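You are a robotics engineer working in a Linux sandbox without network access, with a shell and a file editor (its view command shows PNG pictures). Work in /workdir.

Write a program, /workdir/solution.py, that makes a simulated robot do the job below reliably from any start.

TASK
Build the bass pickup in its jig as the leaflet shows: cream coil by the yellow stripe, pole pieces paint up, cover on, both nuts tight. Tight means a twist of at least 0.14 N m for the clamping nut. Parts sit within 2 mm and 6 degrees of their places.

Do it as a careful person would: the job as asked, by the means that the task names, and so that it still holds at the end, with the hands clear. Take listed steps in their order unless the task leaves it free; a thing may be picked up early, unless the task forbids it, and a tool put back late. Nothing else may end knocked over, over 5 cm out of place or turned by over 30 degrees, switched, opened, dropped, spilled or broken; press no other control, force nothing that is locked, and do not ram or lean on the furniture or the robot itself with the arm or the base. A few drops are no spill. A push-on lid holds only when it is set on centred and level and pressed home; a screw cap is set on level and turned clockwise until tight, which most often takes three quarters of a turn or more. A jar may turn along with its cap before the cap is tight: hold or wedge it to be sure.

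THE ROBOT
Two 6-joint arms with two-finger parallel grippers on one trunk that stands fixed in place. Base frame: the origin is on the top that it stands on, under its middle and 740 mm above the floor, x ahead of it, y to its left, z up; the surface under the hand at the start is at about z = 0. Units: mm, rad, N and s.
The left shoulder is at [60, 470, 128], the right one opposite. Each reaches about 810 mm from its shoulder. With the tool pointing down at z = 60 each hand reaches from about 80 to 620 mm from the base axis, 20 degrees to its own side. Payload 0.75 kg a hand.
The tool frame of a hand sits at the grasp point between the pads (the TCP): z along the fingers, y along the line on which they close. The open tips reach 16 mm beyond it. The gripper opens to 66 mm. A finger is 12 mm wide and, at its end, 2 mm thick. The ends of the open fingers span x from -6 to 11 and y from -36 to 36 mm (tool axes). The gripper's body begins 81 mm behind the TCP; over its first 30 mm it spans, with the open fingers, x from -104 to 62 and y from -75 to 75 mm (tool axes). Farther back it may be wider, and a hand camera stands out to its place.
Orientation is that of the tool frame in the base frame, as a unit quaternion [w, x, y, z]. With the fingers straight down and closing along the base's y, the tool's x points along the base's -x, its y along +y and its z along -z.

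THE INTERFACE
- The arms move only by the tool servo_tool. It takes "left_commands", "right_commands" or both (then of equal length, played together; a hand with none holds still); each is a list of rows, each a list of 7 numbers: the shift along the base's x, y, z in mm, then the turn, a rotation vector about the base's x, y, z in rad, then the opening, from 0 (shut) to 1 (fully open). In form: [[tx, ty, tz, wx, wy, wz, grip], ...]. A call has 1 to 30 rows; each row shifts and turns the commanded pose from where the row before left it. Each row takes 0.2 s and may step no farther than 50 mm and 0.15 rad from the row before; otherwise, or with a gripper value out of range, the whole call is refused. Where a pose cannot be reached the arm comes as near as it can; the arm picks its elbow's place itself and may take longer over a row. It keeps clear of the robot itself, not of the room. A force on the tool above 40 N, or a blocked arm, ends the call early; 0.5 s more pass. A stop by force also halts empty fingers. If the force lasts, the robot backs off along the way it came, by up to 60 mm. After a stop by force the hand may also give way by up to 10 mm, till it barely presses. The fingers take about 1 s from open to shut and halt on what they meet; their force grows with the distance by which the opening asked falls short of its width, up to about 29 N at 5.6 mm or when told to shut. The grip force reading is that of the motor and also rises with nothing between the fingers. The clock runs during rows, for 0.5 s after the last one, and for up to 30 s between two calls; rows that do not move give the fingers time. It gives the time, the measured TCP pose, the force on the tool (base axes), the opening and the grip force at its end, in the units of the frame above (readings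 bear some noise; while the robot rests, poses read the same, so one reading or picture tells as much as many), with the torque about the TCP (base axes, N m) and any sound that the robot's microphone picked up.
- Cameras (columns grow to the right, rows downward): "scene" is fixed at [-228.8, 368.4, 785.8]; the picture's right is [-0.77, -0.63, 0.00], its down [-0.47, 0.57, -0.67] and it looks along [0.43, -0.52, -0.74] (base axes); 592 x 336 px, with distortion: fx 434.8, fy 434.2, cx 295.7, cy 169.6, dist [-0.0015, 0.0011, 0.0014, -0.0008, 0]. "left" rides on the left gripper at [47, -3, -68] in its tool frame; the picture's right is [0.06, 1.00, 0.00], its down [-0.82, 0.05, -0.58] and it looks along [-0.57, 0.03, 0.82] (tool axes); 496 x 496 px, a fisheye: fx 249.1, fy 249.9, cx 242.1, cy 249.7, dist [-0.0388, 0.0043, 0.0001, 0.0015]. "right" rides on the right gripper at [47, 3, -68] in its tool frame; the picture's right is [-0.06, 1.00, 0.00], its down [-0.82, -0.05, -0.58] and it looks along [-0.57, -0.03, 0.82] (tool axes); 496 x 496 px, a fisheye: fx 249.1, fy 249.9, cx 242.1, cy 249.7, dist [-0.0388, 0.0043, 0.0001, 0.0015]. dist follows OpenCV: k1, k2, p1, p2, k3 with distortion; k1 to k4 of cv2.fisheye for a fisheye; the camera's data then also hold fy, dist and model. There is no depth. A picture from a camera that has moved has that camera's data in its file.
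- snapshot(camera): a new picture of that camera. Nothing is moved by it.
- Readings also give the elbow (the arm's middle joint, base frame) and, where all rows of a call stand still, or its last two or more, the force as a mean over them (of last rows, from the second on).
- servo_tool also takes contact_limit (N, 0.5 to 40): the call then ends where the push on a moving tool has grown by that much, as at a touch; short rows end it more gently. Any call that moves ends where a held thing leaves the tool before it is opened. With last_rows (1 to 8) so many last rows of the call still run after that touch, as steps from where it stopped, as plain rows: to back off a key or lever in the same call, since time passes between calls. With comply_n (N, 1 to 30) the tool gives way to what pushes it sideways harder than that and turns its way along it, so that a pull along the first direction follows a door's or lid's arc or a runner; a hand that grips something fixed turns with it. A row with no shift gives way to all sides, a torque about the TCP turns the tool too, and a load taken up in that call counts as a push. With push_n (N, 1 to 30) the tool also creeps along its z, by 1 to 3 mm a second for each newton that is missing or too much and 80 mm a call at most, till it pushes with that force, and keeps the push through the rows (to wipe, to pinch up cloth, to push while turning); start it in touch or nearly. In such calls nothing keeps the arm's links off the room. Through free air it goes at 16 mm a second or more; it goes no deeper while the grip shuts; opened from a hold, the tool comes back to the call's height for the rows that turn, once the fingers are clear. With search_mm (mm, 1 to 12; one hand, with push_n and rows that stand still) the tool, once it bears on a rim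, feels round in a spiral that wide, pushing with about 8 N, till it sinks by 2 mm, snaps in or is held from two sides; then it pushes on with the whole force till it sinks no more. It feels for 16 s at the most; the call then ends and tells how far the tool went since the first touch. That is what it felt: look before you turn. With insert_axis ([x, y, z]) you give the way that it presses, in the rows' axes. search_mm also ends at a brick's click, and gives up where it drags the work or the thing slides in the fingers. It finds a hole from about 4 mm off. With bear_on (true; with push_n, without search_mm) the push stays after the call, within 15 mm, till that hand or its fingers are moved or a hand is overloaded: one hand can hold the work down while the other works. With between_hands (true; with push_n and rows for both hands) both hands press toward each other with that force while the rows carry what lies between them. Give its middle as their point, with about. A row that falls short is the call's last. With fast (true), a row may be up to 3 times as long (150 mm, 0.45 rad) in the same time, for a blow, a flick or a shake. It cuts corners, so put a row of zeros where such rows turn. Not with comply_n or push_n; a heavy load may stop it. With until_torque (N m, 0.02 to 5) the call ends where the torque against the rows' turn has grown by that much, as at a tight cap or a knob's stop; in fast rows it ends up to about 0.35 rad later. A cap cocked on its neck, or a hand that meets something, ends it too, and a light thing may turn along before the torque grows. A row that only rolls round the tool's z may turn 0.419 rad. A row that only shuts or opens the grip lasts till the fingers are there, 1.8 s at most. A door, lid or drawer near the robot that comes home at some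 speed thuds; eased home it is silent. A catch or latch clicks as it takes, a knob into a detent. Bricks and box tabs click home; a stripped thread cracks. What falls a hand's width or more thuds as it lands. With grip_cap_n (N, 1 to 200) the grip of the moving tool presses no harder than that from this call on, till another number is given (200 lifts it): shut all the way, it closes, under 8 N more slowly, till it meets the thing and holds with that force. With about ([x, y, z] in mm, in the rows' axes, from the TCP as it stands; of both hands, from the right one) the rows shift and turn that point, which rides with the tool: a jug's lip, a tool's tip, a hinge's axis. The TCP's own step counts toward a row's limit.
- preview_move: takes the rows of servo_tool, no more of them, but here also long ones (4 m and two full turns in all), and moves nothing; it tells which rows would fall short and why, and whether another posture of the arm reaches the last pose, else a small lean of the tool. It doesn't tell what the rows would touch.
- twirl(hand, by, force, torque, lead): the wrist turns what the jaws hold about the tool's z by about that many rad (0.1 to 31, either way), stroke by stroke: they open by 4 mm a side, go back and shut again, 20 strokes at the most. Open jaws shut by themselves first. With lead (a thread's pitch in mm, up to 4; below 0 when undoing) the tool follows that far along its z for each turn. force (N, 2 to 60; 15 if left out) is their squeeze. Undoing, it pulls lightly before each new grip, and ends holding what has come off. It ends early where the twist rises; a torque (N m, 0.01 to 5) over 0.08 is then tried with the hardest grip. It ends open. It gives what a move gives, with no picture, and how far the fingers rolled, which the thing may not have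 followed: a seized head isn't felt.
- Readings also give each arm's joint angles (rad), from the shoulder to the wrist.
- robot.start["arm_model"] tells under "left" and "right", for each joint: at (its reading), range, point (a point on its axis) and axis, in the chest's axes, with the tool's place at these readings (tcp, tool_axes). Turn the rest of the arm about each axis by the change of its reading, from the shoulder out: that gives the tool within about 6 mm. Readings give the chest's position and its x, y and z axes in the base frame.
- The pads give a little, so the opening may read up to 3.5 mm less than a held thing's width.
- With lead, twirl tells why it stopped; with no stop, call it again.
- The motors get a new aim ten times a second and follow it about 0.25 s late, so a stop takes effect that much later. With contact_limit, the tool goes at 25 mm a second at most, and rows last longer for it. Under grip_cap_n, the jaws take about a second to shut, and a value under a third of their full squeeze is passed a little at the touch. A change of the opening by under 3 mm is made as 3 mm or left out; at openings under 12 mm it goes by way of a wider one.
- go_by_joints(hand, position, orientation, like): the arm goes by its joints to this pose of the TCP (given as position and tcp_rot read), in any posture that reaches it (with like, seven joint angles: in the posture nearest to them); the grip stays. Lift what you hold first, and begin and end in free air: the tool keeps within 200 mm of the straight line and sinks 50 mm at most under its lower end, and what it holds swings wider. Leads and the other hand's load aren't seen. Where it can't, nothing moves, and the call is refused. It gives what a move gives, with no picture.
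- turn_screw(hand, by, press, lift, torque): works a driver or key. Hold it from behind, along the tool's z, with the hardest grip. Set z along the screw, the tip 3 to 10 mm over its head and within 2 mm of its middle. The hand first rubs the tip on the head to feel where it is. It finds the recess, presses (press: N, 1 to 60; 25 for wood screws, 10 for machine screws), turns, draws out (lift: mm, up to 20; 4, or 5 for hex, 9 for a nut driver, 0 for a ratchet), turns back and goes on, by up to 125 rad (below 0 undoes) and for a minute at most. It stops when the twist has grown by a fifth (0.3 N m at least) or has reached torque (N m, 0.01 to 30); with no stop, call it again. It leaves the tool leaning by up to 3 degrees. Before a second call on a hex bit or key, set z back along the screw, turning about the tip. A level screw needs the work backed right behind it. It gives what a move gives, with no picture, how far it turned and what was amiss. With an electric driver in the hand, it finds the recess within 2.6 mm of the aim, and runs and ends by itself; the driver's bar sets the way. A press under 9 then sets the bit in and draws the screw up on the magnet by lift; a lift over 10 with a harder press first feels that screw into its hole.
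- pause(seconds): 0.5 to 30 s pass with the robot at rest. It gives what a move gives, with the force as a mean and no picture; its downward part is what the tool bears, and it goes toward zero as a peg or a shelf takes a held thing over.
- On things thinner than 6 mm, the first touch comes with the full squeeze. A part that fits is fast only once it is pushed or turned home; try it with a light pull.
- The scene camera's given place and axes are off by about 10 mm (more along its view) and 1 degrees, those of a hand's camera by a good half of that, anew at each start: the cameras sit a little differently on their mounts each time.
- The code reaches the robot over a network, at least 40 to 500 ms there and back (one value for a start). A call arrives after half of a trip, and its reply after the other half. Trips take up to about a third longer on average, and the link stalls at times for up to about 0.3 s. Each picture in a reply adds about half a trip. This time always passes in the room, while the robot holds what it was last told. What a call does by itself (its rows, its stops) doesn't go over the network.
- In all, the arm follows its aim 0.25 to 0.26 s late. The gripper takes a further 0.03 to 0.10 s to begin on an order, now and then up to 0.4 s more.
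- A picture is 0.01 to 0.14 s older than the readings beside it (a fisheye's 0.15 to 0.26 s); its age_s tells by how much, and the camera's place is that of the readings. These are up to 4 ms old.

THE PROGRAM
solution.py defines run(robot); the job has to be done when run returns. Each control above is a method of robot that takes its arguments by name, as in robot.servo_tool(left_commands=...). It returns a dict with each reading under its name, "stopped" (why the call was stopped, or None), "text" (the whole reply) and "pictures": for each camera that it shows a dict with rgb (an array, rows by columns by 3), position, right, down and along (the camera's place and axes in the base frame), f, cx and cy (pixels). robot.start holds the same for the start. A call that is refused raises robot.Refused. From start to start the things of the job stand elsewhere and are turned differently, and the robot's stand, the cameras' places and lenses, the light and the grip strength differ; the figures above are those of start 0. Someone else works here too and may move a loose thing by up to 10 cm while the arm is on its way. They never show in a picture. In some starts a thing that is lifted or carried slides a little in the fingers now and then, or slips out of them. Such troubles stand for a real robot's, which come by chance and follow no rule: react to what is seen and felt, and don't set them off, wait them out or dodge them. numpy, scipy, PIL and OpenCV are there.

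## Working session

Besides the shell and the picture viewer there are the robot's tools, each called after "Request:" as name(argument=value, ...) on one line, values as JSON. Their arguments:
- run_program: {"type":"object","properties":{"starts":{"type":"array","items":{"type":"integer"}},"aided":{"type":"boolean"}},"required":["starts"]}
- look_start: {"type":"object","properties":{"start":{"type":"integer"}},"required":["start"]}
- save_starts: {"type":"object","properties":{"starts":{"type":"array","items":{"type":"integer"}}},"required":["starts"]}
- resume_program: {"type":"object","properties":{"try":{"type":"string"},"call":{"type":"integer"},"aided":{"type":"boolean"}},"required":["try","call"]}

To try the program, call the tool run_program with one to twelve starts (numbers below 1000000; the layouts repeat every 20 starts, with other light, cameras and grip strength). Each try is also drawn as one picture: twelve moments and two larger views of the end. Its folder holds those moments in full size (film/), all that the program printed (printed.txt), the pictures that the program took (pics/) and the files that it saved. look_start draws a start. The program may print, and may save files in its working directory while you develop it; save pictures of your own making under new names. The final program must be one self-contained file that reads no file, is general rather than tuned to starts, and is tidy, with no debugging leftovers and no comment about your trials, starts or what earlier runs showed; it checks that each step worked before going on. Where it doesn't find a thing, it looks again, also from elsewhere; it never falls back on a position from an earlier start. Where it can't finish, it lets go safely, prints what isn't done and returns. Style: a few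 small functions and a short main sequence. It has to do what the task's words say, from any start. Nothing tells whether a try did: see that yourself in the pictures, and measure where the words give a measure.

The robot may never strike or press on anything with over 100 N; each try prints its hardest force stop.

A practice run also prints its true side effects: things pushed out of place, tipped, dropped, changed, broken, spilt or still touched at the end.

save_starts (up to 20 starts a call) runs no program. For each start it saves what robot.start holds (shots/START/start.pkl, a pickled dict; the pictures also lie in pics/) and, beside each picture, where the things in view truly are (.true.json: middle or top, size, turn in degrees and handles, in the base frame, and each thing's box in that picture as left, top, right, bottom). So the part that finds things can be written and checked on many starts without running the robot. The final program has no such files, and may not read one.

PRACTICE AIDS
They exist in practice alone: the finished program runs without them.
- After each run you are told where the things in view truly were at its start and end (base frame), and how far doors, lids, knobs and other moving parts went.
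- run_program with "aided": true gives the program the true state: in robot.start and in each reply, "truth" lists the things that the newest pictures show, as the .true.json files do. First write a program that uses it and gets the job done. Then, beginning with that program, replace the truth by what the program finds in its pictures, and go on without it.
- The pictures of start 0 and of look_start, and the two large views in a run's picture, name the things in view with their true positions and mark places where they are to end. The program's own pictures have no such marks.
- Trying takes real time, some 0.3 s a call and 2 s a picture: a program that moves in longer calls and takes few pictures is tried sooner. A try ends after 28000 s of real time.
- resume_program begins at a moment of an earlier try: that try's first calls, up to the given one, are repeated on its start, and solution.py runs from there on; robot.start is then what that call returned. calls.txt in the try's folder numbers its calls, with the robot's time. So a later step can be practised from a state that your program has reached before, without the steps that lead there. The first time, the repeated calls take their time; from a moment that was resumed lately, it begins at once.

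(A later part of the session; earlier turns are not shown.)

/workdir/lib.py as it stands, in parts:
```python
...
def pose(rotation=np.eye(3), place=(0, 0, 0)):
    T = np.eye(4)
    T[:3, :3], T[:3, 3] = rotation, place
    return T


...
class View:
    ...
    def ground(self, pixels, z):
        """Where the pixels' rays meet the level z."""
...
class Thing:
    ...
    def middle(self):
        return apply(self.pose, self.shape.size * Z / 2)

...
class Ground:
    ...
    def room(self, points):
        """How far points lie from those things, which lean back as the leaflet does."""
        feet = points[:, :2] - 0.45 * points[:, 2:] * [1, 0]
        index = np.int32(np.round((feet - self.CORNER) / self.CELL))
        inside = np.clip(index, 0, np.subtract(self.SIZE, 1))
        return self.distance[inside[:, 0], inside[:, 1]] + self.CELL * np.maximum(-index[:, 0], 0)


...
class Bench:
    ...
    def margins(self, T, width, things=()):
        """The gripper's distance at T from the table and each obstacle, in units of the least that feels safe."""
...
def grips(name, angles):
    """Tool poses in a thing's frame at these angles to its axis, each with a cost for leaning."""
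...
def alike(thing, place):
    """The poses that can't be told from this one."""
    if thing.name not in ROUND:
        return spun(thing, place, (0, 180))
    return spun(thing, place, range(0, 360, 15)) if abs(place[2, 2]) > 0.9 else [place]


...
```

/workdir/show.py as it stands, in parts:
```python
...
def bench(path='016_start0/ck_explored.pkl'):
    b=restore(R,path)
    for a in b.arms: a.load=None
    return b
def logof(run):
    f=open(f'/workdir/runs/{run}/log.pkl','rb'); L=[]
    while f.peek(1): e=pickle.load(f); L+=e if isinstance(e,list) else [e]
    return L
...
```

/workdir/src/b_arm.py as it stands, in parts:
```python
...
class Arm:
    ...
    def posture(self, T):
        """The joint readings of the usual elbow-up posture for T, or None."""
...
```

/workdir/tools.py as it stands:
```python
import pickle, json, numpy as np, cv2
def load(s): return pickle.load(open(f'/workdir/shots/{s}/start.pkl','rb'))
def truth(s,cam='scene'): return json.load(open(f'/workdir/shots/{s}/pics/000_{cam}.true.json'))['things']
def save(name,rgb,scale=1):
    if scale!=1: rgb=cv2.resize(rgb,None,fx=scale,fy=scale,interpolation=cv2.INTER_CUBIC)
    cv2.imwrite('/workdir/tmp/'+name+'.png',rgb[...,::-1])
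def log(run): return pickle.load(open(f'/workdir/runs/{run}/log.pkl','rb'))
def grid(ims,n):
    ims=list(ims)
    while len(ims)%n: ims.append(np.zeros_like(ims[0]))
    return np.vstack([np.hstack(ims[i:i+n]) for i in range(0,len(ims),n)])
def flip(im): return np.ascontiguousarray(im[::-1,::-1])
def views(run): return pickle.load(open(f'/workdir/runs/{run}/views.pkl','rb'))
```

```bash
cd /workdir; cat > why.py <<'E'
from show import *
def why(path,kind,angles):
    b=bench(path); b.mishaps=[]
    for th in [t for t in b.things if t.kind==kind and not t.done]:
        print(path,th.kind,th.middle,th.pose[:3,2],'room',b.ground.room(th.middle[None]))
        others=[o for o in b.things if o is not th]; names=['table','leaflet','foot','tube','baseL','baseR']
        rows=[]
        for c,g in grips(th.name,angles):
            for P in alike(th,th.pose):
                T=P@g; m=b.margins(T,GRIP_OPENING[th.name],others); near=[o.kind for o in others if np.linalg.norm(o.pose[:3,3]-T[:3,3])<300]
                k=m[1:].argmin()+1; rows.append((min(m[1:].min(),9*np.sign(m[0])),f"z{T[:3,2]} x{T[:3,0]} table {m[0]:.1f} worst {(names+near)[k]} {m[k]:.1f} {[a.posture(T) is not None for a in b.arms]}"))
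        for r in sorted(rows,reverse=True)[:5]: print('   ',r[1])
if __name__=='__main__':
    why('048_start5/ck_t733.pkl','nut',(35,135)); why('048_start10/ck_t627.pkl','nut',(35,135)); why('048_start9/ck_t121.pkl','cream',(0,30)); why('048_start13/ck_s9.pkl','red',(0,30))
E
python why.py; python - <<'E'
from show import *
from tools import save,grid,flip
ims=[]
for r,i in (('048_start5',-2),('048_start10',-2),('048_start9',-2)):
    e=logof(r)[i]; ims.append(flip(e['pic']['rgb']))
save('s',grid(ims,3))
E
```

```text
048_start5/ck_t733.pkl nut [ 230.36 -140.21   10.96] [ 0. -1. -0.] room [96.79]
    z[-0.    0.71 -0.71] x[ 0.   -0.71 -0.71] table 2.1 worst jig 0.1 [False, True]
    z[-0.    0.71 -0.71] x[-0.    0.71  0.71] table 0.1 worst jig -0.2 [False, True]
    z[-0.  0. -1.] x[ 0. -1. -0.] table 2.5 worst jig -0.3 [False, True]
    z[-0.  0. -1.] x[-0.  1.  0.] table 2.5 worst jig -0.3 [False, True]
    z[ 0.   -0.71 -0.71] x[ 0.   -0.71  0.71] table 0.1 worst jig -1.6 [True, True]
048_start10/ck_t627.pkl nut [ 271.4  -223.43   11.08] [ 0.72  0.69 -0.  ] room [60.]
    z[ 0.51  0.49 -0.71] x[-0.51 -0.49 -0.71] table 2.2 worst rack 1.6 [False, False]
    z[ 0.51  0.49 -0.71] x[0.51 0.49 0.71] table 0.1 worst rack -0.1 [False, False]
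    z[-0. -0. -1.] x[ 0.72  0.69 -0.  ] table 2.5 worst leaflet -0.3 [False, False]
    z[-0. -0. -1.] x[-0.72 -0.69  0.  ] table 2.5 worst leaflet -3.1 [False, True]
    z[-0.51 -0.49 -0.71] x[ 0.51  0.49 -0.71] table 2.2 worst leaflet -5.8 [False, False]
048_start9/ck_t121.pkl cream [73.14 50.13  6.  ] [0. 0. 1.] room [308.79]
    z[-0.07 -0.49 -0.87] x[-0.12 -0.86  0.5 ] table 1.6 worst jig 1.1 [False, False]
    z[-0.04 -0.26 -0.97] x[-0.14 -0.96  0.26] table 1.5 worst tube 0.3 [True, True]
    z[-0.07 -0.49 -0.87] x[ 0.12  0.86 -0.5 ] table 1.4 worst tube -0.4 [False, False]
    z[-0.04 -0.26 -0.97] x[ 0.14  0.96 -0.26] table 1.4 worst tube -1.3 [True, False]
    z[ 0.  0. -1.] x[0.14 0.99 0.  ] table 1.5 worst tube -1.4 [True, False]Traceback (most recent call last):
  File "/workdir/why.py", line 14, in <module>
    why('048_start5/ck_t733.pkl','nut',(35,135)); why('048_start10/ck_t627.pkl','nut',(35,135)); why('048_start9/ck_t121.pkl','cream',(0,30)); why('048_start13/ck_s9.pkl','red',(0,30))
                                                                                                                                               ~~~^^^^^^^^^^^^^^^^^^^^^^^^^^^^^^^^^^^^^^
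  File "/workdir/why.py", line 3, in why
    b=bench(path); b.mishaps=[]
  File "/workdir/show.py", line 7, in bench
    b=restore(R,path)
  File "/workdir/harness.py", line 22, in restore
    b,n=pickle.load(open('/workdir/runs/'+path,'rb')); b.robot=Proxy(robot,n)
                    ~~~~^^^^^^^^^^^^^^^^^^^^^^^^^^^^
FileNotFoundError: [Errno 2] No such file or directory: '/workdir/runs/048_start13/ck_s9.pkl'
```

View /workdir/tmp/s.png

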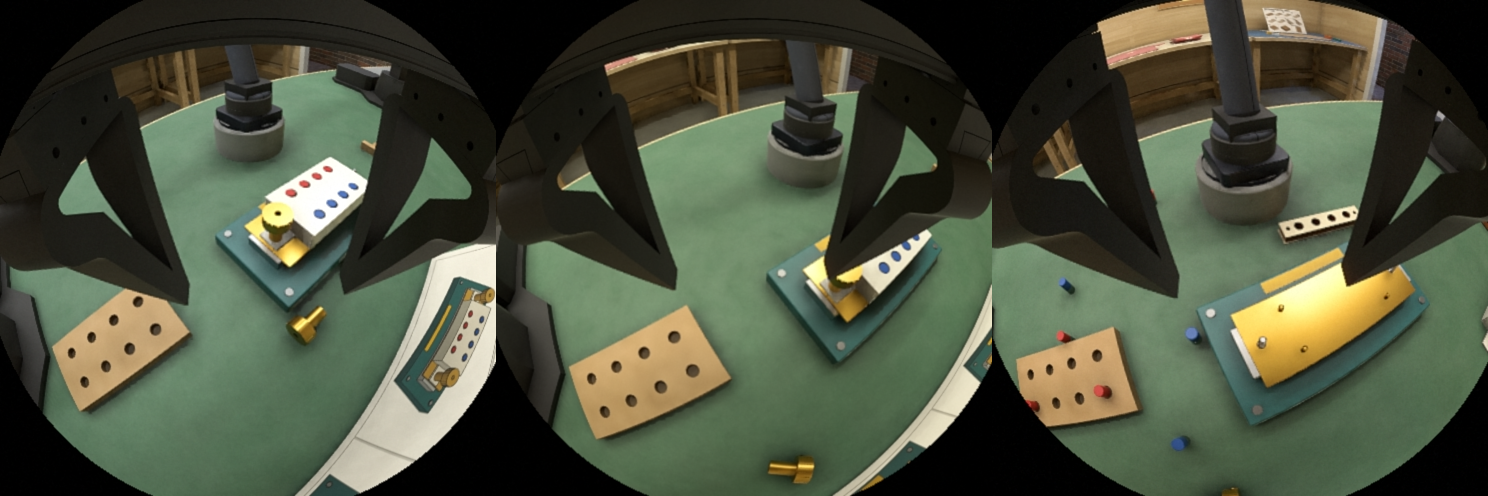

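```bash
cd /workdir && ls && wc -l src/*.py && cat src/a_geometry.py src/a_log.py src/b_arm.py
```

```text
__pycache__
ba_jig.py
build.sh
cases.py
collect.py
dev.py
dev_main.py
edge_groups.py
edit.py
exp1.py
exp2.py
exp3.py
fing0.py
glob_ba.py
harness.py
hist.py
idplot.py
intr.py
kin0.py
kin1.py
kin2.py
kin3.py
lib.py
off.py
parts0.py
pics
plan_all.py
plot.py
runs
shots
show.py
solution.py
src
start0
t.py
tmp
tools.py
v.py
vis0.py
why.py
   70 src/a_geometry.py
   11 src/a_log.py
  201 src/b_arm.py
  171 src/c_shapes.py
  108 src/d_vision.py
  236 src/e_finding.py
  178 src/f_bench.py
   93 src/g_plans.py
  342 src/h_handling.py
   58 src/i_main.py
 1468 total
import collections
import functools
import itertools

import cv2
import numpy as np
from scipy.optimize import least_squares
from scipy.spatial.transform import Rotation

# ------------------------------------------------------------------ geometry

X, Y, Z = np.eye(3)


def unit(v):
    v = np.asarray(v, float)
    return v / (np.linalg.norm(v, axis=-1, keepdims=True) + 1e-12)


def pose(rotation=np.eye(3), place=(0, 0, 0)):
    T = np.eye(4)
    T[:3, :3], T[:3, 3] = rotation, place
    return T


def shift(x=0.0, y=0.0, z=0.0):
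    return pose(place=(x, y, z))


def turn(axis, degrees):
    return pose(cv2.Rodrigues(axis * np.radians(degrees))[0])


def inv(T):
    return pose(T[:3, :3].T, -T[:3, :3].T @ T[:3, 3])


def apply(T, points):
    return np.asarray(points, float) @ T[:3, :3].T + T[:3, 3]


def motion(step):
    """The pose for a shift (mm) and a rotation vector (rad)."""
    return pose(cv2.Rodrigues(np.array(step[3:], float))[0], step[:3])


def between(A, B):
    """The shift and rotation vector, in the outer frame, that take pose A to pose B."""
    return np.r_[B[:3, 3] - A[:3, 3], Rotation.from_matrix(B[:3, :3] @ A[:3, :3].T).as_rotvec()]


def displaced(T, step):
    """T after a shift and a turn, both in the outer frame."""
    return pose(motion(step)[:3, :3] @ T[:3, :3], T[:3, 3] + step[:3])


def axes_pose(axes, place):
    return pose(Rotation.from_matrix(np.transpose(axes)).as_matrix(), place)


def heading(v):
    return np.degrees(np.arctan2(v[1], v[0]))


DOWN = pose(np.diag([-1.0, 1.0, -1.0]))


def levelled(T, z):
    """T laid flat at the height z."""
    return shift(*T[:2, 3], z) @ turn(Z, heading(T[:3, 0]))


def log(*items):
    if len(items) == 4 and hasattr(items[2], "score"):
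        d = between(np.eye(4), inv(items[3]) @ items[2].pose)
        items = items[:2] + ("%.2f" % items[2].score, items[2].count, np.r_[d[:3], np.degrees(d[3:])].round(1))
    LINES.append(" ".join(str(np.round(item, 2) if isinstance(item, (np.ndarray, np.floating)) else item) for item in items))
    open("log.txt", "a").write(LINES[-1] + "\n")


LINES = []


# ---------------------------------------------------------------------- arms


JOINTS = [0, 1, 3, 4, 5, 6]
FULL_OPENING = 66.0
ROW_GRID = np.repeat([0.1, np.radians(0.01)], 3)  # the robot rounds a row's numbers to these
# How far (degrees) a joint's command has to lead it to move it backward or forward.
SLACK = np.radians([[-0.12, -0.17, -0.70, -0.10, -0.25, -0.10], [0.12, 0.60, -0.10, 0.10, 0.20, 0.10]])
SHOULDER_SLACK_PER_MM = np.radians([-0.005, -0.0015])


class Trouble(Exception):
    """A step did not work out."""


class Arm:
    """One arm: its kinematics, their calibration, and moves that allow for the joints' friction."""

    def __init__(self, robot, hand):
        self.robot, self.hand = robot, hand
        model, chest = robot.start["arm_model"][hand], np.array(robot.start["chest position"])
        self.axes = unit(np.array(model["axis"])[JOINTS])
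        self.points = np.array(model["point"])[JOINTS] + chest
        self.zero, self.range = np.array(model["at"])[JOINTS], np.array(model["range"])[JOINTS]
        self.flange = axes_pose(model["tool_axes"], model["tcp"] + chest)
        self.side = np.sign(self.points[0, 1])
        self.clockwise = np.eye(6)[5] * np.sign(self.axes[5] @ self.flange[:3, 2])
        self.errors = np.zeros(13)  # six joint offsets, the shoulder's sag, the camera's mount
        self.slack = SLACK.copy()
        self.opening, self.held = FULL_OPENING, None
        self.load = self.taken = self.source = None  # the held thing's pose: in the fingers now, when taken, and on the table
        self.read(robot.start)
        self.command = self.chain(self.q)[0]
        self.nominal_mount = inv(self.command) @ camera_pose(robot.start["pictures"][hand])

    def chain(self, q):
        """The tool pose, its Jacobian and the joints' places at these joint angles."""
        T, axes, points = np.eye(4), [], []
        for axis, point, angle in zip(self.axes, self.points, q - self.zero):
            axes.append(T[:3, :3] @ axis)
            points.append(apply(T, point))
            rotation = cv2.Rodrigues(axis * angle)[0]
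            T = T @ pose(rotation, point - rotation @ point)
        T = T @ self.flange
        return T, np.vstack([np.cross(axes, T[:3, 3] - points).T, np.transpose(axes)]), np.array(points)

    def reach(self, q):
        return np.linalg.norm(self.chain(q)[2][4, :2] - self.points[0, :2])

    def true_pose(self, q, errors=None):
        errors = self.errors if errors is None else errors
        sag = np.eye(6)[1] * errors[6] * (self.reach(q) - 450) / 200
        return self.chain(q + errors[:6] + sag)[0]

    def mount(self, errors=None):
        return motion((self.errors if errors is None else errors)[7:]) @ self.nominal_mount

    @property
    def tool(self):
        return self.true_pose(self.q)

    @property
    def roll(self):
        return self.q @ self.clockwise

    def solve(self, T, q):
        """The joint readings, near q, that truly put the tool at T; None if there are none."""
        for _ in range(25):
            miss = between(self.true_pose(q), T)
            if np.abs(miss * [1, 1, 1, 200, 200, 200]).max() < 0.02:
                inside = (q > self.range[:, 0] + 0.08) & (q < self.range[:, 1] - 0.08)
                return q if inside.all() and q[2] > 0.3 and q[4] > 0.25 else None
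            step = np.linalg.lstsq(self.chain(q + self.errors[:6])[1], miss, rcond=None)[0]
            q = q + step * min(1, 0.5 / np.abs(step).max())
        return None

    def nearby(self, T):
        """The joint readings for a pose close by."""
        q = self.solve(T, self.q)
        if q is None:
            raise Trouble("a pose is out of reach")
        return q

    def posture(self, T):
        """The joint readings of the usual elbow-up posture for T, or None."""
        wrist = apply(T, [0, 0, -200]) - self.points[0]
        bearing = np.arctan2(wrist[1], wrist[0])
        now = self.chain(self.zero)[2][4] - self.points[0]
        q = np.array([self.zero[0] + self.axes[0, 2] * (bearing - np.arctan2(now[1], now[0])), 0.4, 1.3, 0, 1.4, 0])
        roll = between(self.chain(q)[0], T)[3:] @ self.chain(q)[1][3:, 5]
        for q[5] in (roll, roll - np.sign(roll) * 2 * np.pi):
            found = self.solve(T, q.copy())
            if found is not None:
                return found
        return None

    def read(self, reply):
        """Take the joint angles that agree best with a reply's joint and pose readings."""
        hand = self.hand
        seen = pose(Rotation.from_quat(np.roll(reply[hand + "_tcp_rot"], -1)).as_matrix(), reply[hand + "_position"])
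        q = np.array(reply[hand + "_joint angles"])[JOINTS]
        T, J, _ = self.chain(q)
        weight = 1 / np.array([0.1] * 3 + [0.001] * 3)
        self.q = q + np.linalg.lstsq(np.vstack([J * weight[:, None], np.eye(6) / 0.0007]),
                                     np.r_[between(T, seen) * weight, np.zeros(6)], rcond=None)[0]
        self.width, self.reply = reply[hand + "_gripper_width"], reply

    def gap(self):
        """How far each joint's command leads it."""
        T, J, _ = self.chain(self.q)
        gap = np.linalg.solve(J, between(T, self.command))
        return gap + np.linalg.solve(J, between(self.chain(self.q + gap)[0], self.command))

    def leads(self, q):
        leads = self.slack.copy()
        leads[:, 1] += SHOULDER_SLACK_PER_MM * self.reach(q)
        return leads

    def anchor(self):
        """Set the robot's commanded pose to a known one that holds the arm where it is."""
        T = self.chain(self.q + self.leads(self.q).mean(0))[0]
        self.command = pose(T[:3, :3], T[:3, 3].round(1))
        quaternion = np.roll(Rotation.from_matrix(T[:3, :3]).as_quat(), 1).tolist()
        try:
            self.read(self.robot.go_by_joints(hand=self.hand, position=self.command[:3, 3].tolist(), orientation=quaternion))
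        except self.robot.Refused as refusal:
            raise Trouble(str(refusal)) from refusal

    def send(self, commands, rest=2, **options):
        """Play commanded joint angles as rows. Gives why the robot stopped early, or None."""
        rows, grip = [], self.opening / FULL_OPENING
        for q in commands:
            T = self.chain(q)[0]
            step = between(self.command, T)
            count = int(np.ceil(max(np.linalg.norm(step[:3]) / 45, np.linalg.norm(step[3:]) / 0.14, 1e-6)))
            for left in range(count, 0, -1):
                step = np.round(between(self.command, T) / left / ROW_GRID) * ROW_GRID
                rows.append([*step.tolist(), grip])
                self.command = displaced(self.command, step)
        rows += [[0.0] * 6 + [grip]] * rest
        for first in range(0, len(rows), 30):
            self.read(self.robot.servo_tool(**{self.hand + "_commands": rows[first:first + 30]}, **options))
            short = [key for key in self.reply if "out of reach" in key]
            if self.reply["stopped"] or short:
                why = self.reply["stopped"] or short[0]
                log("STOP", self.hand, self.tool[:3, 3], self.reply["stopped"] or [line for line in self.reply["text"].split("\n") if "reach" in line])
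                self.anchor()
                return why
        return None

    def follow(self, path, rest=2, **options):
        """Move through joint angles, each joint led by as much as its friction takes."""
        q, gap, commands = self.q, self.gap(), []
        for goal in path:
            back, forward = self.leads(goal)
            lead = back + (forward - back) * np.clip(0.5 + (goal - q) / np.radians(0.3), 0, 1)
            if np.abs(lead - gap).max() > np.radians(0.3):
                commands.append(q + 0.85 * lead + 0.15 * gap)
            commands.append(goal + lead)
            q, gap = goal, lead
        return self.send(commands, rest, **options)

    def settle(self, T, within=0.3, tries=6):
        """Bring the tool to T through free air, learning the leads as it goes. Gives the miss (mm)."""
        for _ in range(tries):
            goal, miss = self.nearby(T), between(self.tool, T)
            if np.linalg.norm(miss[:3]) < within and np.linalg.norm(miss[3:]) < within * 0.02:
                break
            share = np.clip(0.5 + (goal - self.q) / np.radians(0.3), 0, 1)
            why = self.follow([goal], rest=3)
            if why is None:
                self.slack += 0.3 * np.array([1 - share, share]) * np.clip(goal - self.q, -0.01, 0.01)
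            elif "out of reach" not in why:
                raise Trouble("the arm met something")
        return np.linalg.norm(between(self.tool, T)[:3])

    def move(self, T, rest=2):
        """Go straight to a pose close by."""
        path = self.line(self.q, self.nearby(T))
        why = "a pose is out of reach" if path is None else self.follow(path, rest)
        if why:
            raise Trouble(why)

    def set_jaws(self, opening):
        self.opening = opening
        self.send([], rest=1)
        self.send([], rest=2)

    def line(self, start, end):
        """Joint angles along the tool's straight line from one posture to another, or None."""
        a, b = self.true_pose(start)[:3, 3], self.true_pose(end)[:3, 3]
        count = int(max(np.linalg.norm(b - a) / 30, np.abs(end - start).max() / 0.13)) + 1
        path = []
        for share in np.linspace(0, 1, count + 1)[1:]:
            q = start + share * (end - start)
            path.append(self.solve(pose(self.true_pose(q)[:3, :3], a + share * (b - a)), q))
            if path[-1] is None:
                return None
        return path
```

```bash
cd /workdir && cat src/c_shapes.py src/d_vision.py
```

```text
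# -------------------------------------------------------------------- shapes

BOTH = (-1, 1)
BLOCK_TOP, STUD_TOP, STUD_Y = 28.0, 45.0, 63.0
PLATE_TOP, COIL_X, COIL_TOP, HOLE_YS = 2.0, 16.5, 12.0, (-28.5, -9.5, 9.5, 28.5)
POLE_LENGTH, NUT_LENGTH, RACK_FLOOR = 20.0, 30.0, 4.0


class Shape:
    """A thing's edges, for fitting it to pictures, and the boxes and drums that it fills."""

    def __init__(self):
        self.points, self.tangents = np.zeros((0, 3)), np.zeros((0, 3))
        self.boxes, self.drums, self.outlined = [], [], []

    def add(self, points, tangents):
        self.points, self.tangents = np.vstack([self.points, points]), np.vstack([self.tangents, tangents])

    def line(self, a, b, count):
        self.add(np.linspace(a, b, count + 2)[1:-1], np.tile(unit(np.subtract(b, a)), (count, 1)))

    def ring(self, x, y, z, radius, count=14):
        way = circle(count)
        self.add([x, y, z] + radius * way, np.cross(Z, way))

    def outline(self, x0, x1, y0, y1, z):
        for y in (y0, y1):
            self.line((x0, y, z), (x1, y, z), int((x1 - x0) / 4) + 2)
        for x in (x0, x1):
            self.line((x, y0, z), (x, y1, z), int((y1 - y0) / 4) + 2)

    def block(self, half_x, half_y, top):
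        self.outline(-half_x, half_x, -half_y, half_y, top)
        self.boxes.append(np.array([[-half_x, -half_y, 0], [half_x, half_y, top]]))

    def drum(self, radius, bottom, top, count=20):
        self.ring(0, 0, top, radius, count)
        self.ring(0, 0, bottom, radius, count)
        self.drums.append((radius, bottom, top))
        self.outlined.append((radius, bottom, top))

    def edges(self, eye):
        """Edge points and their directions, with the drums' outlines as seen from the eye."""
        points, tangents = [self.points], [self.tangents]
        for radius, bottom, top in self.outlined:
            spread = np.arccos(min(radius / (np.hypot(*eye[:2]) + 1e-9), 1))
            for angle in np.arctan2(eye[1], eye[0]) + spread * np.array(BOTH):
                side = radius * np.cos(angle), radius * np.sin(angle)
                points.append(np.linspace([*side, bottom], [*side, top], 9)[1:-1])
                tangents.append(np.tile(Z, (7, 1)))
        return np.vstack(points), np.vstack(tangents)

    def hides(self, eye, points, margin=-0.15):
        """Which points the thing hides from the eye."""
        ray = points - eye + 1e-9
        hidden = np.zeros(len(points), bool)
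        for low, high in self.boxes:
            a, b = (low - margin - eye) / ray, (high + margin - eye) / ray
            enter, leave = np.minimum(a, b).max(1), np.maximum(a, b).min(1)
            hidden |= (enter < leave) & (enter < 1) & (leave > 0)
        for radius, bottom, top in self.drums:
            square, half = (ray[:, :2] ** 2).sum(1), ray[:, :2] @ eye[:2]
            root = np.sqrt(np.maximum(half ** 2 - square * (eye[:2] @ eye[:2] - (radius + margin) ** 2), 0))
            a, b = (bottom - margin - eye[2]) / ray[:, 2], (top + margin - eye[2]) / ray[:, 2]
            enter = np.maximum((-half - root) / square, np.minimum(a, b))
            leave = np.minimum((-half + root) / square, np.maximum(a, b))
            hidden |= (enter < leave) & (enter < 1) & (leave > 0)
        return hidden

    def distance(self, points):
        """How far points lie outside the thing."""
        gaps = [np.abs(points - (low + high) / 2) - (high - low) / 2 for low, high in self.boxes]
        gaps += [np.c_[np.hypot(points[:, 0], points[:, 1]) - radius, np.abs(points[:, 2] - (low + top) / 2) - (top - low) / 2]
                 for radius, low, top in self.drums]
        return np.min([np.linalg.norm(np.maximum(gap, 0), axis=1) + np.minimum(gap.max(1), 0) for gap in gaps], 0)

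    def solids(self):
        """The corner points of each convex piece."""
        return [np.array(list(itertools.product(*box.T))) for box in self.boxes] + [
            np.vstack([radius * circle(16) + z * Z for z in ends]) for radius, *ends in self.drums]

    def corners(self):
        return np.vstack(self.solids())

    def size(self):
        return np.ptp(self.corners, axis=0)


def circle(count):
    angles = np.arange(count) * 2 * np.pi / count
    return np.c_[np.cos(angles), np.sin(angles), np.zeros(count)]


def make_shapes():
    """All shapes stand on z = 0 with their length along y; poles and nuts have their axis along z."""
    shapes = {name: Shape() for name in ("jig", "rack", "stand", "plate", "coil", "cover", "pole", "nut")}
    jig, rack, stand, plate, coil, cover, pole, nut = shapes.values()
    jig.block(48.8, 93.6, 15.5)
    jig.block(18.8, 77.5, BLOCK_TOP)
    jig.outline(-47.0, -36.7, -40, 40, 17.4)
    rack.block(35.9, 67.4, 12.2)
    stand.block(18, 50, 14)
    plate.block(28.4, 73, PLATE_TOP)
    coil.block(9.1, 46, COIL_TOP)
    cover.block(28.6, 50.1, 19.1)
    cover.boxes.append(np.array([[-11.1, -73.2, 0], [11.1, 73.2, 2]]))
    for y in HOLE_YS:
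        coil.ring(0, y, COIL_TOP, 4.65)
    for end in BOTH:
        plate.ring(0, end * STUD_Y, PLATE_TOP, 2.8)
        coil.ring(0, end * 40, COIL_TOP, 1.95, 8)
        cover.ring(0, end * STUD_Y, 2, 2.76)
        cover.line((-11.1, end * 73.2, 2), (11.1, end * 73.2, 2), 8)
        for side in BOTH:
            jig.ring(side * 39.9, end * 84.7, 17.8, 3.35, 10)
            plate.ring(side * COIL_X, end * 40, 8.6, 1.4, 6)
            cover.line((side * 11.1, end * 50.1, 2), (side * 11.1, end * 73.2, 2), 8)
            for y in (9.5, 28.5):
                cover.ring(side * COIL_X, end * y, 19.1, 5.1)
            for y in (15, 45):
                rack.ring(side * 16, end * y, 12.2, 5.34, 10)
    pole.drum(4.5, 0, 9.6, 12)
    pole.drum(4.55, 9.6, POLE_LENGTH, 28)
    nut.drum(5.5, 0, 20, 12)
    nut.drum(11.8, 20, NUT_LENGTH, 28)
    return shapes


SHAPES = make_shapes()


def finger_edges(width):
    """The sharp edges of both fingers, in the tool frame."""
    fingers = Shape()
    for side in BOTH:
        near, far, far_root, outer, outer_root = (np.array([[7.76, 0, 16], [-1.43, -0.1, 15.9], [-23.5, 6.1, -45.2], [
            8.49, 1.4, 16], [17.9, 22.5, -31.4]]) + width / 2 * Y) * [1, side, 1]
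        fingers.line(near, far, 8)
        fingers.line(far, far_root, 24)
        fingers.line(outer, outer_root, 24)
    return fingers


def finger_slices(width, side, count):
    """The corners of one finger's cross-sections from its tip to its root, in the tool frame."""
    depths, far, near, inner, outer = np.array([[-72, -30, 26, 9, 45], [-44, -23.5, 26, 6.1, 31], [
        -36.7, -20.5, 19, 5.3, 25], [16, -1.5, 8.5, 0, 1.8]]).T
    return np.array([[(np.interp(z, depths, x), side * (width / 2 + np.interp(z, depths, y)), z)
                      for x in (far, near) for y in (inner, outer)] for z in np.linspace(16, -72, count)])


@functools.cache
def gripper_points(width):
    """Points that outline the gripper and the wrist, in the tool frame."""
    fingers = [finger_slices(width, side, 19).reshape(-1, 3) for side in BOTH]
    body = [(x, y, z) for x in np.linspace(-104, 62, 7) for y in np.linspace(-75, 75, 5) for z in (-81, -111)]
    camera = [(x, y, -62) for x in (40, 62) for y in (-18, 18)]
    return np.vstack(fingers + [body, camera] + [50 * circle(8) - depth * Z for depth in (160, 220)])


def robot_bodies(arms):
    """The camera mast and the arms' feet, as (shape, pose)."""
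    foot, tube, base = Shape(), Shape(), Shape()
    foot.drums, tube.drums = [(50, 0, 44), (40, 44, 90)], [(26, 0, 600)]
    base.drums = [(104, 0, 22), (68, 0, 190)]
    base.boxes = [np.array([[-190, -50, 0], [0, 50, 60]]), np.array([[-80, -98, 0], [80, 98, 80]])]
    return [(foot, np.eye(4)), (tube, shift(z=70) @ turn(Y, -16))] + [(base, shift(*arm.points[0, :2])) for arm in arms]


# -------------------------------------------------------------------- vision


def camera_pose(picture):
    return axes_pose([picture["right"], picture["down"], picture["along"]], picture["position"])


class View:
    """A hand camera's picture, with the posture in which it was taken."""

    def __init__(self, arm, picture):
        self.arm, self.q, self.width = arm, arm.q, arm.width
        self.focal, self.centre = np.array([picture["f"], picture["fy"]]), np.array([picture["cx"], picture["cy"]])
        self.lens = np.r_[picture["dist"][::-1], 1]
        self.image = cv2.GaussianBlur(picture["rgb"].astype(np.float32), (0, 0), 0.7)
        self.rim = cv2.circle(np.zeros(self.image.shape[:2], np.uint8), self.centre.astype(int).tolist(), 265, 1, -1) > 0
        self.update()

    def update(self):
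        """Place the camera by the arm's present calibration and mask out the fingers."""
        self.tool = self.arm.true_pose(self.q)
        self.camera = self.tool @ self.arm.mount()
        pieces = [piece for side in BOTH for slices in [finger_slices(self.width, side, 13)]
                  for piece in np.concatenate([slices[1:], slices[:-1]], 1)]
        fingers = self.silhouette(pieces, inv(self.arm.mount()))
        self.usable = self.rim & (cv2.dilate(fingers.astype(np.uint8), np.ones((5, 5), np.uint8)) == 0)

    def project(self, points):
        across = np.hypot(points[..., 0], points[..., 1]) + 1e-9
        angle = np.arctan2(across, points[..., 2])
        return points[..., :2] * (angle * np.polyval(self.lens, angle ** 2) / across)[..., None] * self.focal + self.centre

    def ground(self, pixels, z):
        """Where the pixels' rays meet the level z."""
        flat = (pixels - self.centre) / self.focal
        bent = angle = np.linalg.norm(flat, axis=-1) + 1e-9
        for _ in range(6):
            angle = bent / np.polyval(self.lens, angle ** 2)
        rays = np.c_[flat * (np.sin(angle) / bent)[:, None], np.cos(angle)] @ self.camera[:3, :3].T
        return self.camera[:3, 3] + rays * ((z - self.camera[2, 3]) / np.minimum(rays[:, 2], -1e-3))[:, None]

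    def sample(self, pixels, image=None):
        pixels = np.asarray(pixels, np.float32).reshape(len(pixels), -1, 2)
        image = self.image if image is None else image.astype(np.float32)
        return cv2.remap(image, pixels[..., 0], pixels[..., 1], cv2.INTER_LINEAR)

    def silhouette(self, solids, T):
        mask = np.zeros(self.rim.shape, np.uint8)
        for corners in solids:
            cv2.fillConvexPoly(mask, cv2.convexHull(np.int32(self.project(apply(T, corners)) * 8)), 1, shift=3)
        return mask > 0

    def tints(self):
        """Log red and blue over green, and log brightness, each against the mat's."""
        light = np.log(self.image + 8)
        tints = np.dstack([light[..., 0] - light[..., 1], light[..., 2] - light[..., 1], light.mean(2)])
        green = self.usable & (tints[..., 0] < -0.08) & (tints[..., 1] < -0.1)
        return np.moveaxis(tints - np.median(tints[green if green.any() else self.rim], 0), 2, 0)

    def match(self, shape, T, reach, others):
        """For each visible edge point, the nearest strong edge across it within reach (pixels)."""
        eye = inv(T)[:3, 3]
        points, tangents = shape.edges(eye)
        pixels = self.project(apply(T, points))
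        shown = ~shape.hides(eye, points) & (self.sample(pixels, self.usable)[:, 0] > 0.99)
        for other, place in others:
            shown &= ~other.hides(inv(place)[:3, 3], apply(inv(place) @ T, points), 0.7)
        if shown.sum() < 10:
            return None
        points, pixels = points[shown], pixels[shown]
        along = unit(self.project(apply(T, points + 0.1 * tangents[shown])) - pixels)
        across, steps = along[:, ::-1] * [-1, 1], np.arange(-reach - 1, reach + 1.1, 0.5)
        line = pixels[:, None] + steps[:, None] * across[:, None]
        profile = sum(self.sample(line + offset * along[:, None]) for offset in (-0.8, 0, 0.8)) / 3
        slope = np.linalg.norm(profile[:, 2:] - profile[:, :-2], axis=-1)
        before, middle, after, steps = slope[:, :-2], slope[:, 1:-1], slope[:, 2:], steps[2:-2]
        merit = ((middle >= after) & (middle > before)) * np.minimum(middle, 25) * np.exp(-(steps / reach) ** 2)
        best = np.arange(len(points)), merit.argmax(1)
        bend = np.minimum(before[best] - 2 * middle[best] + after[best], -1e-6)
        offset = steps[best[1]] + 0.5 * np.clip(0.5 * (before[best] - after[best]) / bend, -1, 1)
        return points, pixels + offset[:, None] * across, across, np.clip((middle[best] - 2) / 8, 0, 1) * (merit[best] > 0)

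    def fit(self, shape, start, play, reaches=(8, 5, 3, 2, 2), others=()):
        """Fit a shape's pose in the camera frame to the picture's edges.

        play is how far (mm, rad; in the shape's frame) it may be from start. others hide it."""
        T, prior = start, np.diag(1 / np.square(play))
        for reach in reaches:
            found = self.match(shape, T, reach, others)
            if found is None:
                return Fit(start, np.float64(0), 0, np.diag(np.square(play)))
            points, pixels, across, strength = found
            for power in (1, 1, 2):
                seen = apply(T, points)
                error = ((self.project(seen) - pixels) * across).sum(1)
                slope = ((self.project(seen[:, None] + 1e-3 * T[:3, :3].T) - pixels[:, None]) * across[:, None]).sum(2)
                slope = (slope - error[:, None]) / 1e-3
                J = np.c_[slope, np.cross(points, slope)]
                weight = strength / (1 + (4 * error / reach) ** 2) ** power
                H = J.T @ (J * weight[:, None]) + prior
                T = T @ motion(-np.linalg.solve(H, J.T @ (weight * error) + prior @ between(np.eye(4), inv(start) @ T)))
        good = (strength > 0.2) & (np.abs(error) < 0.8)
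        return Fit(T, good.mean(), good.sum(), np.linalg.inv(H))


Fit = collections.namedtuple("Fit", "pose score count spread")
```

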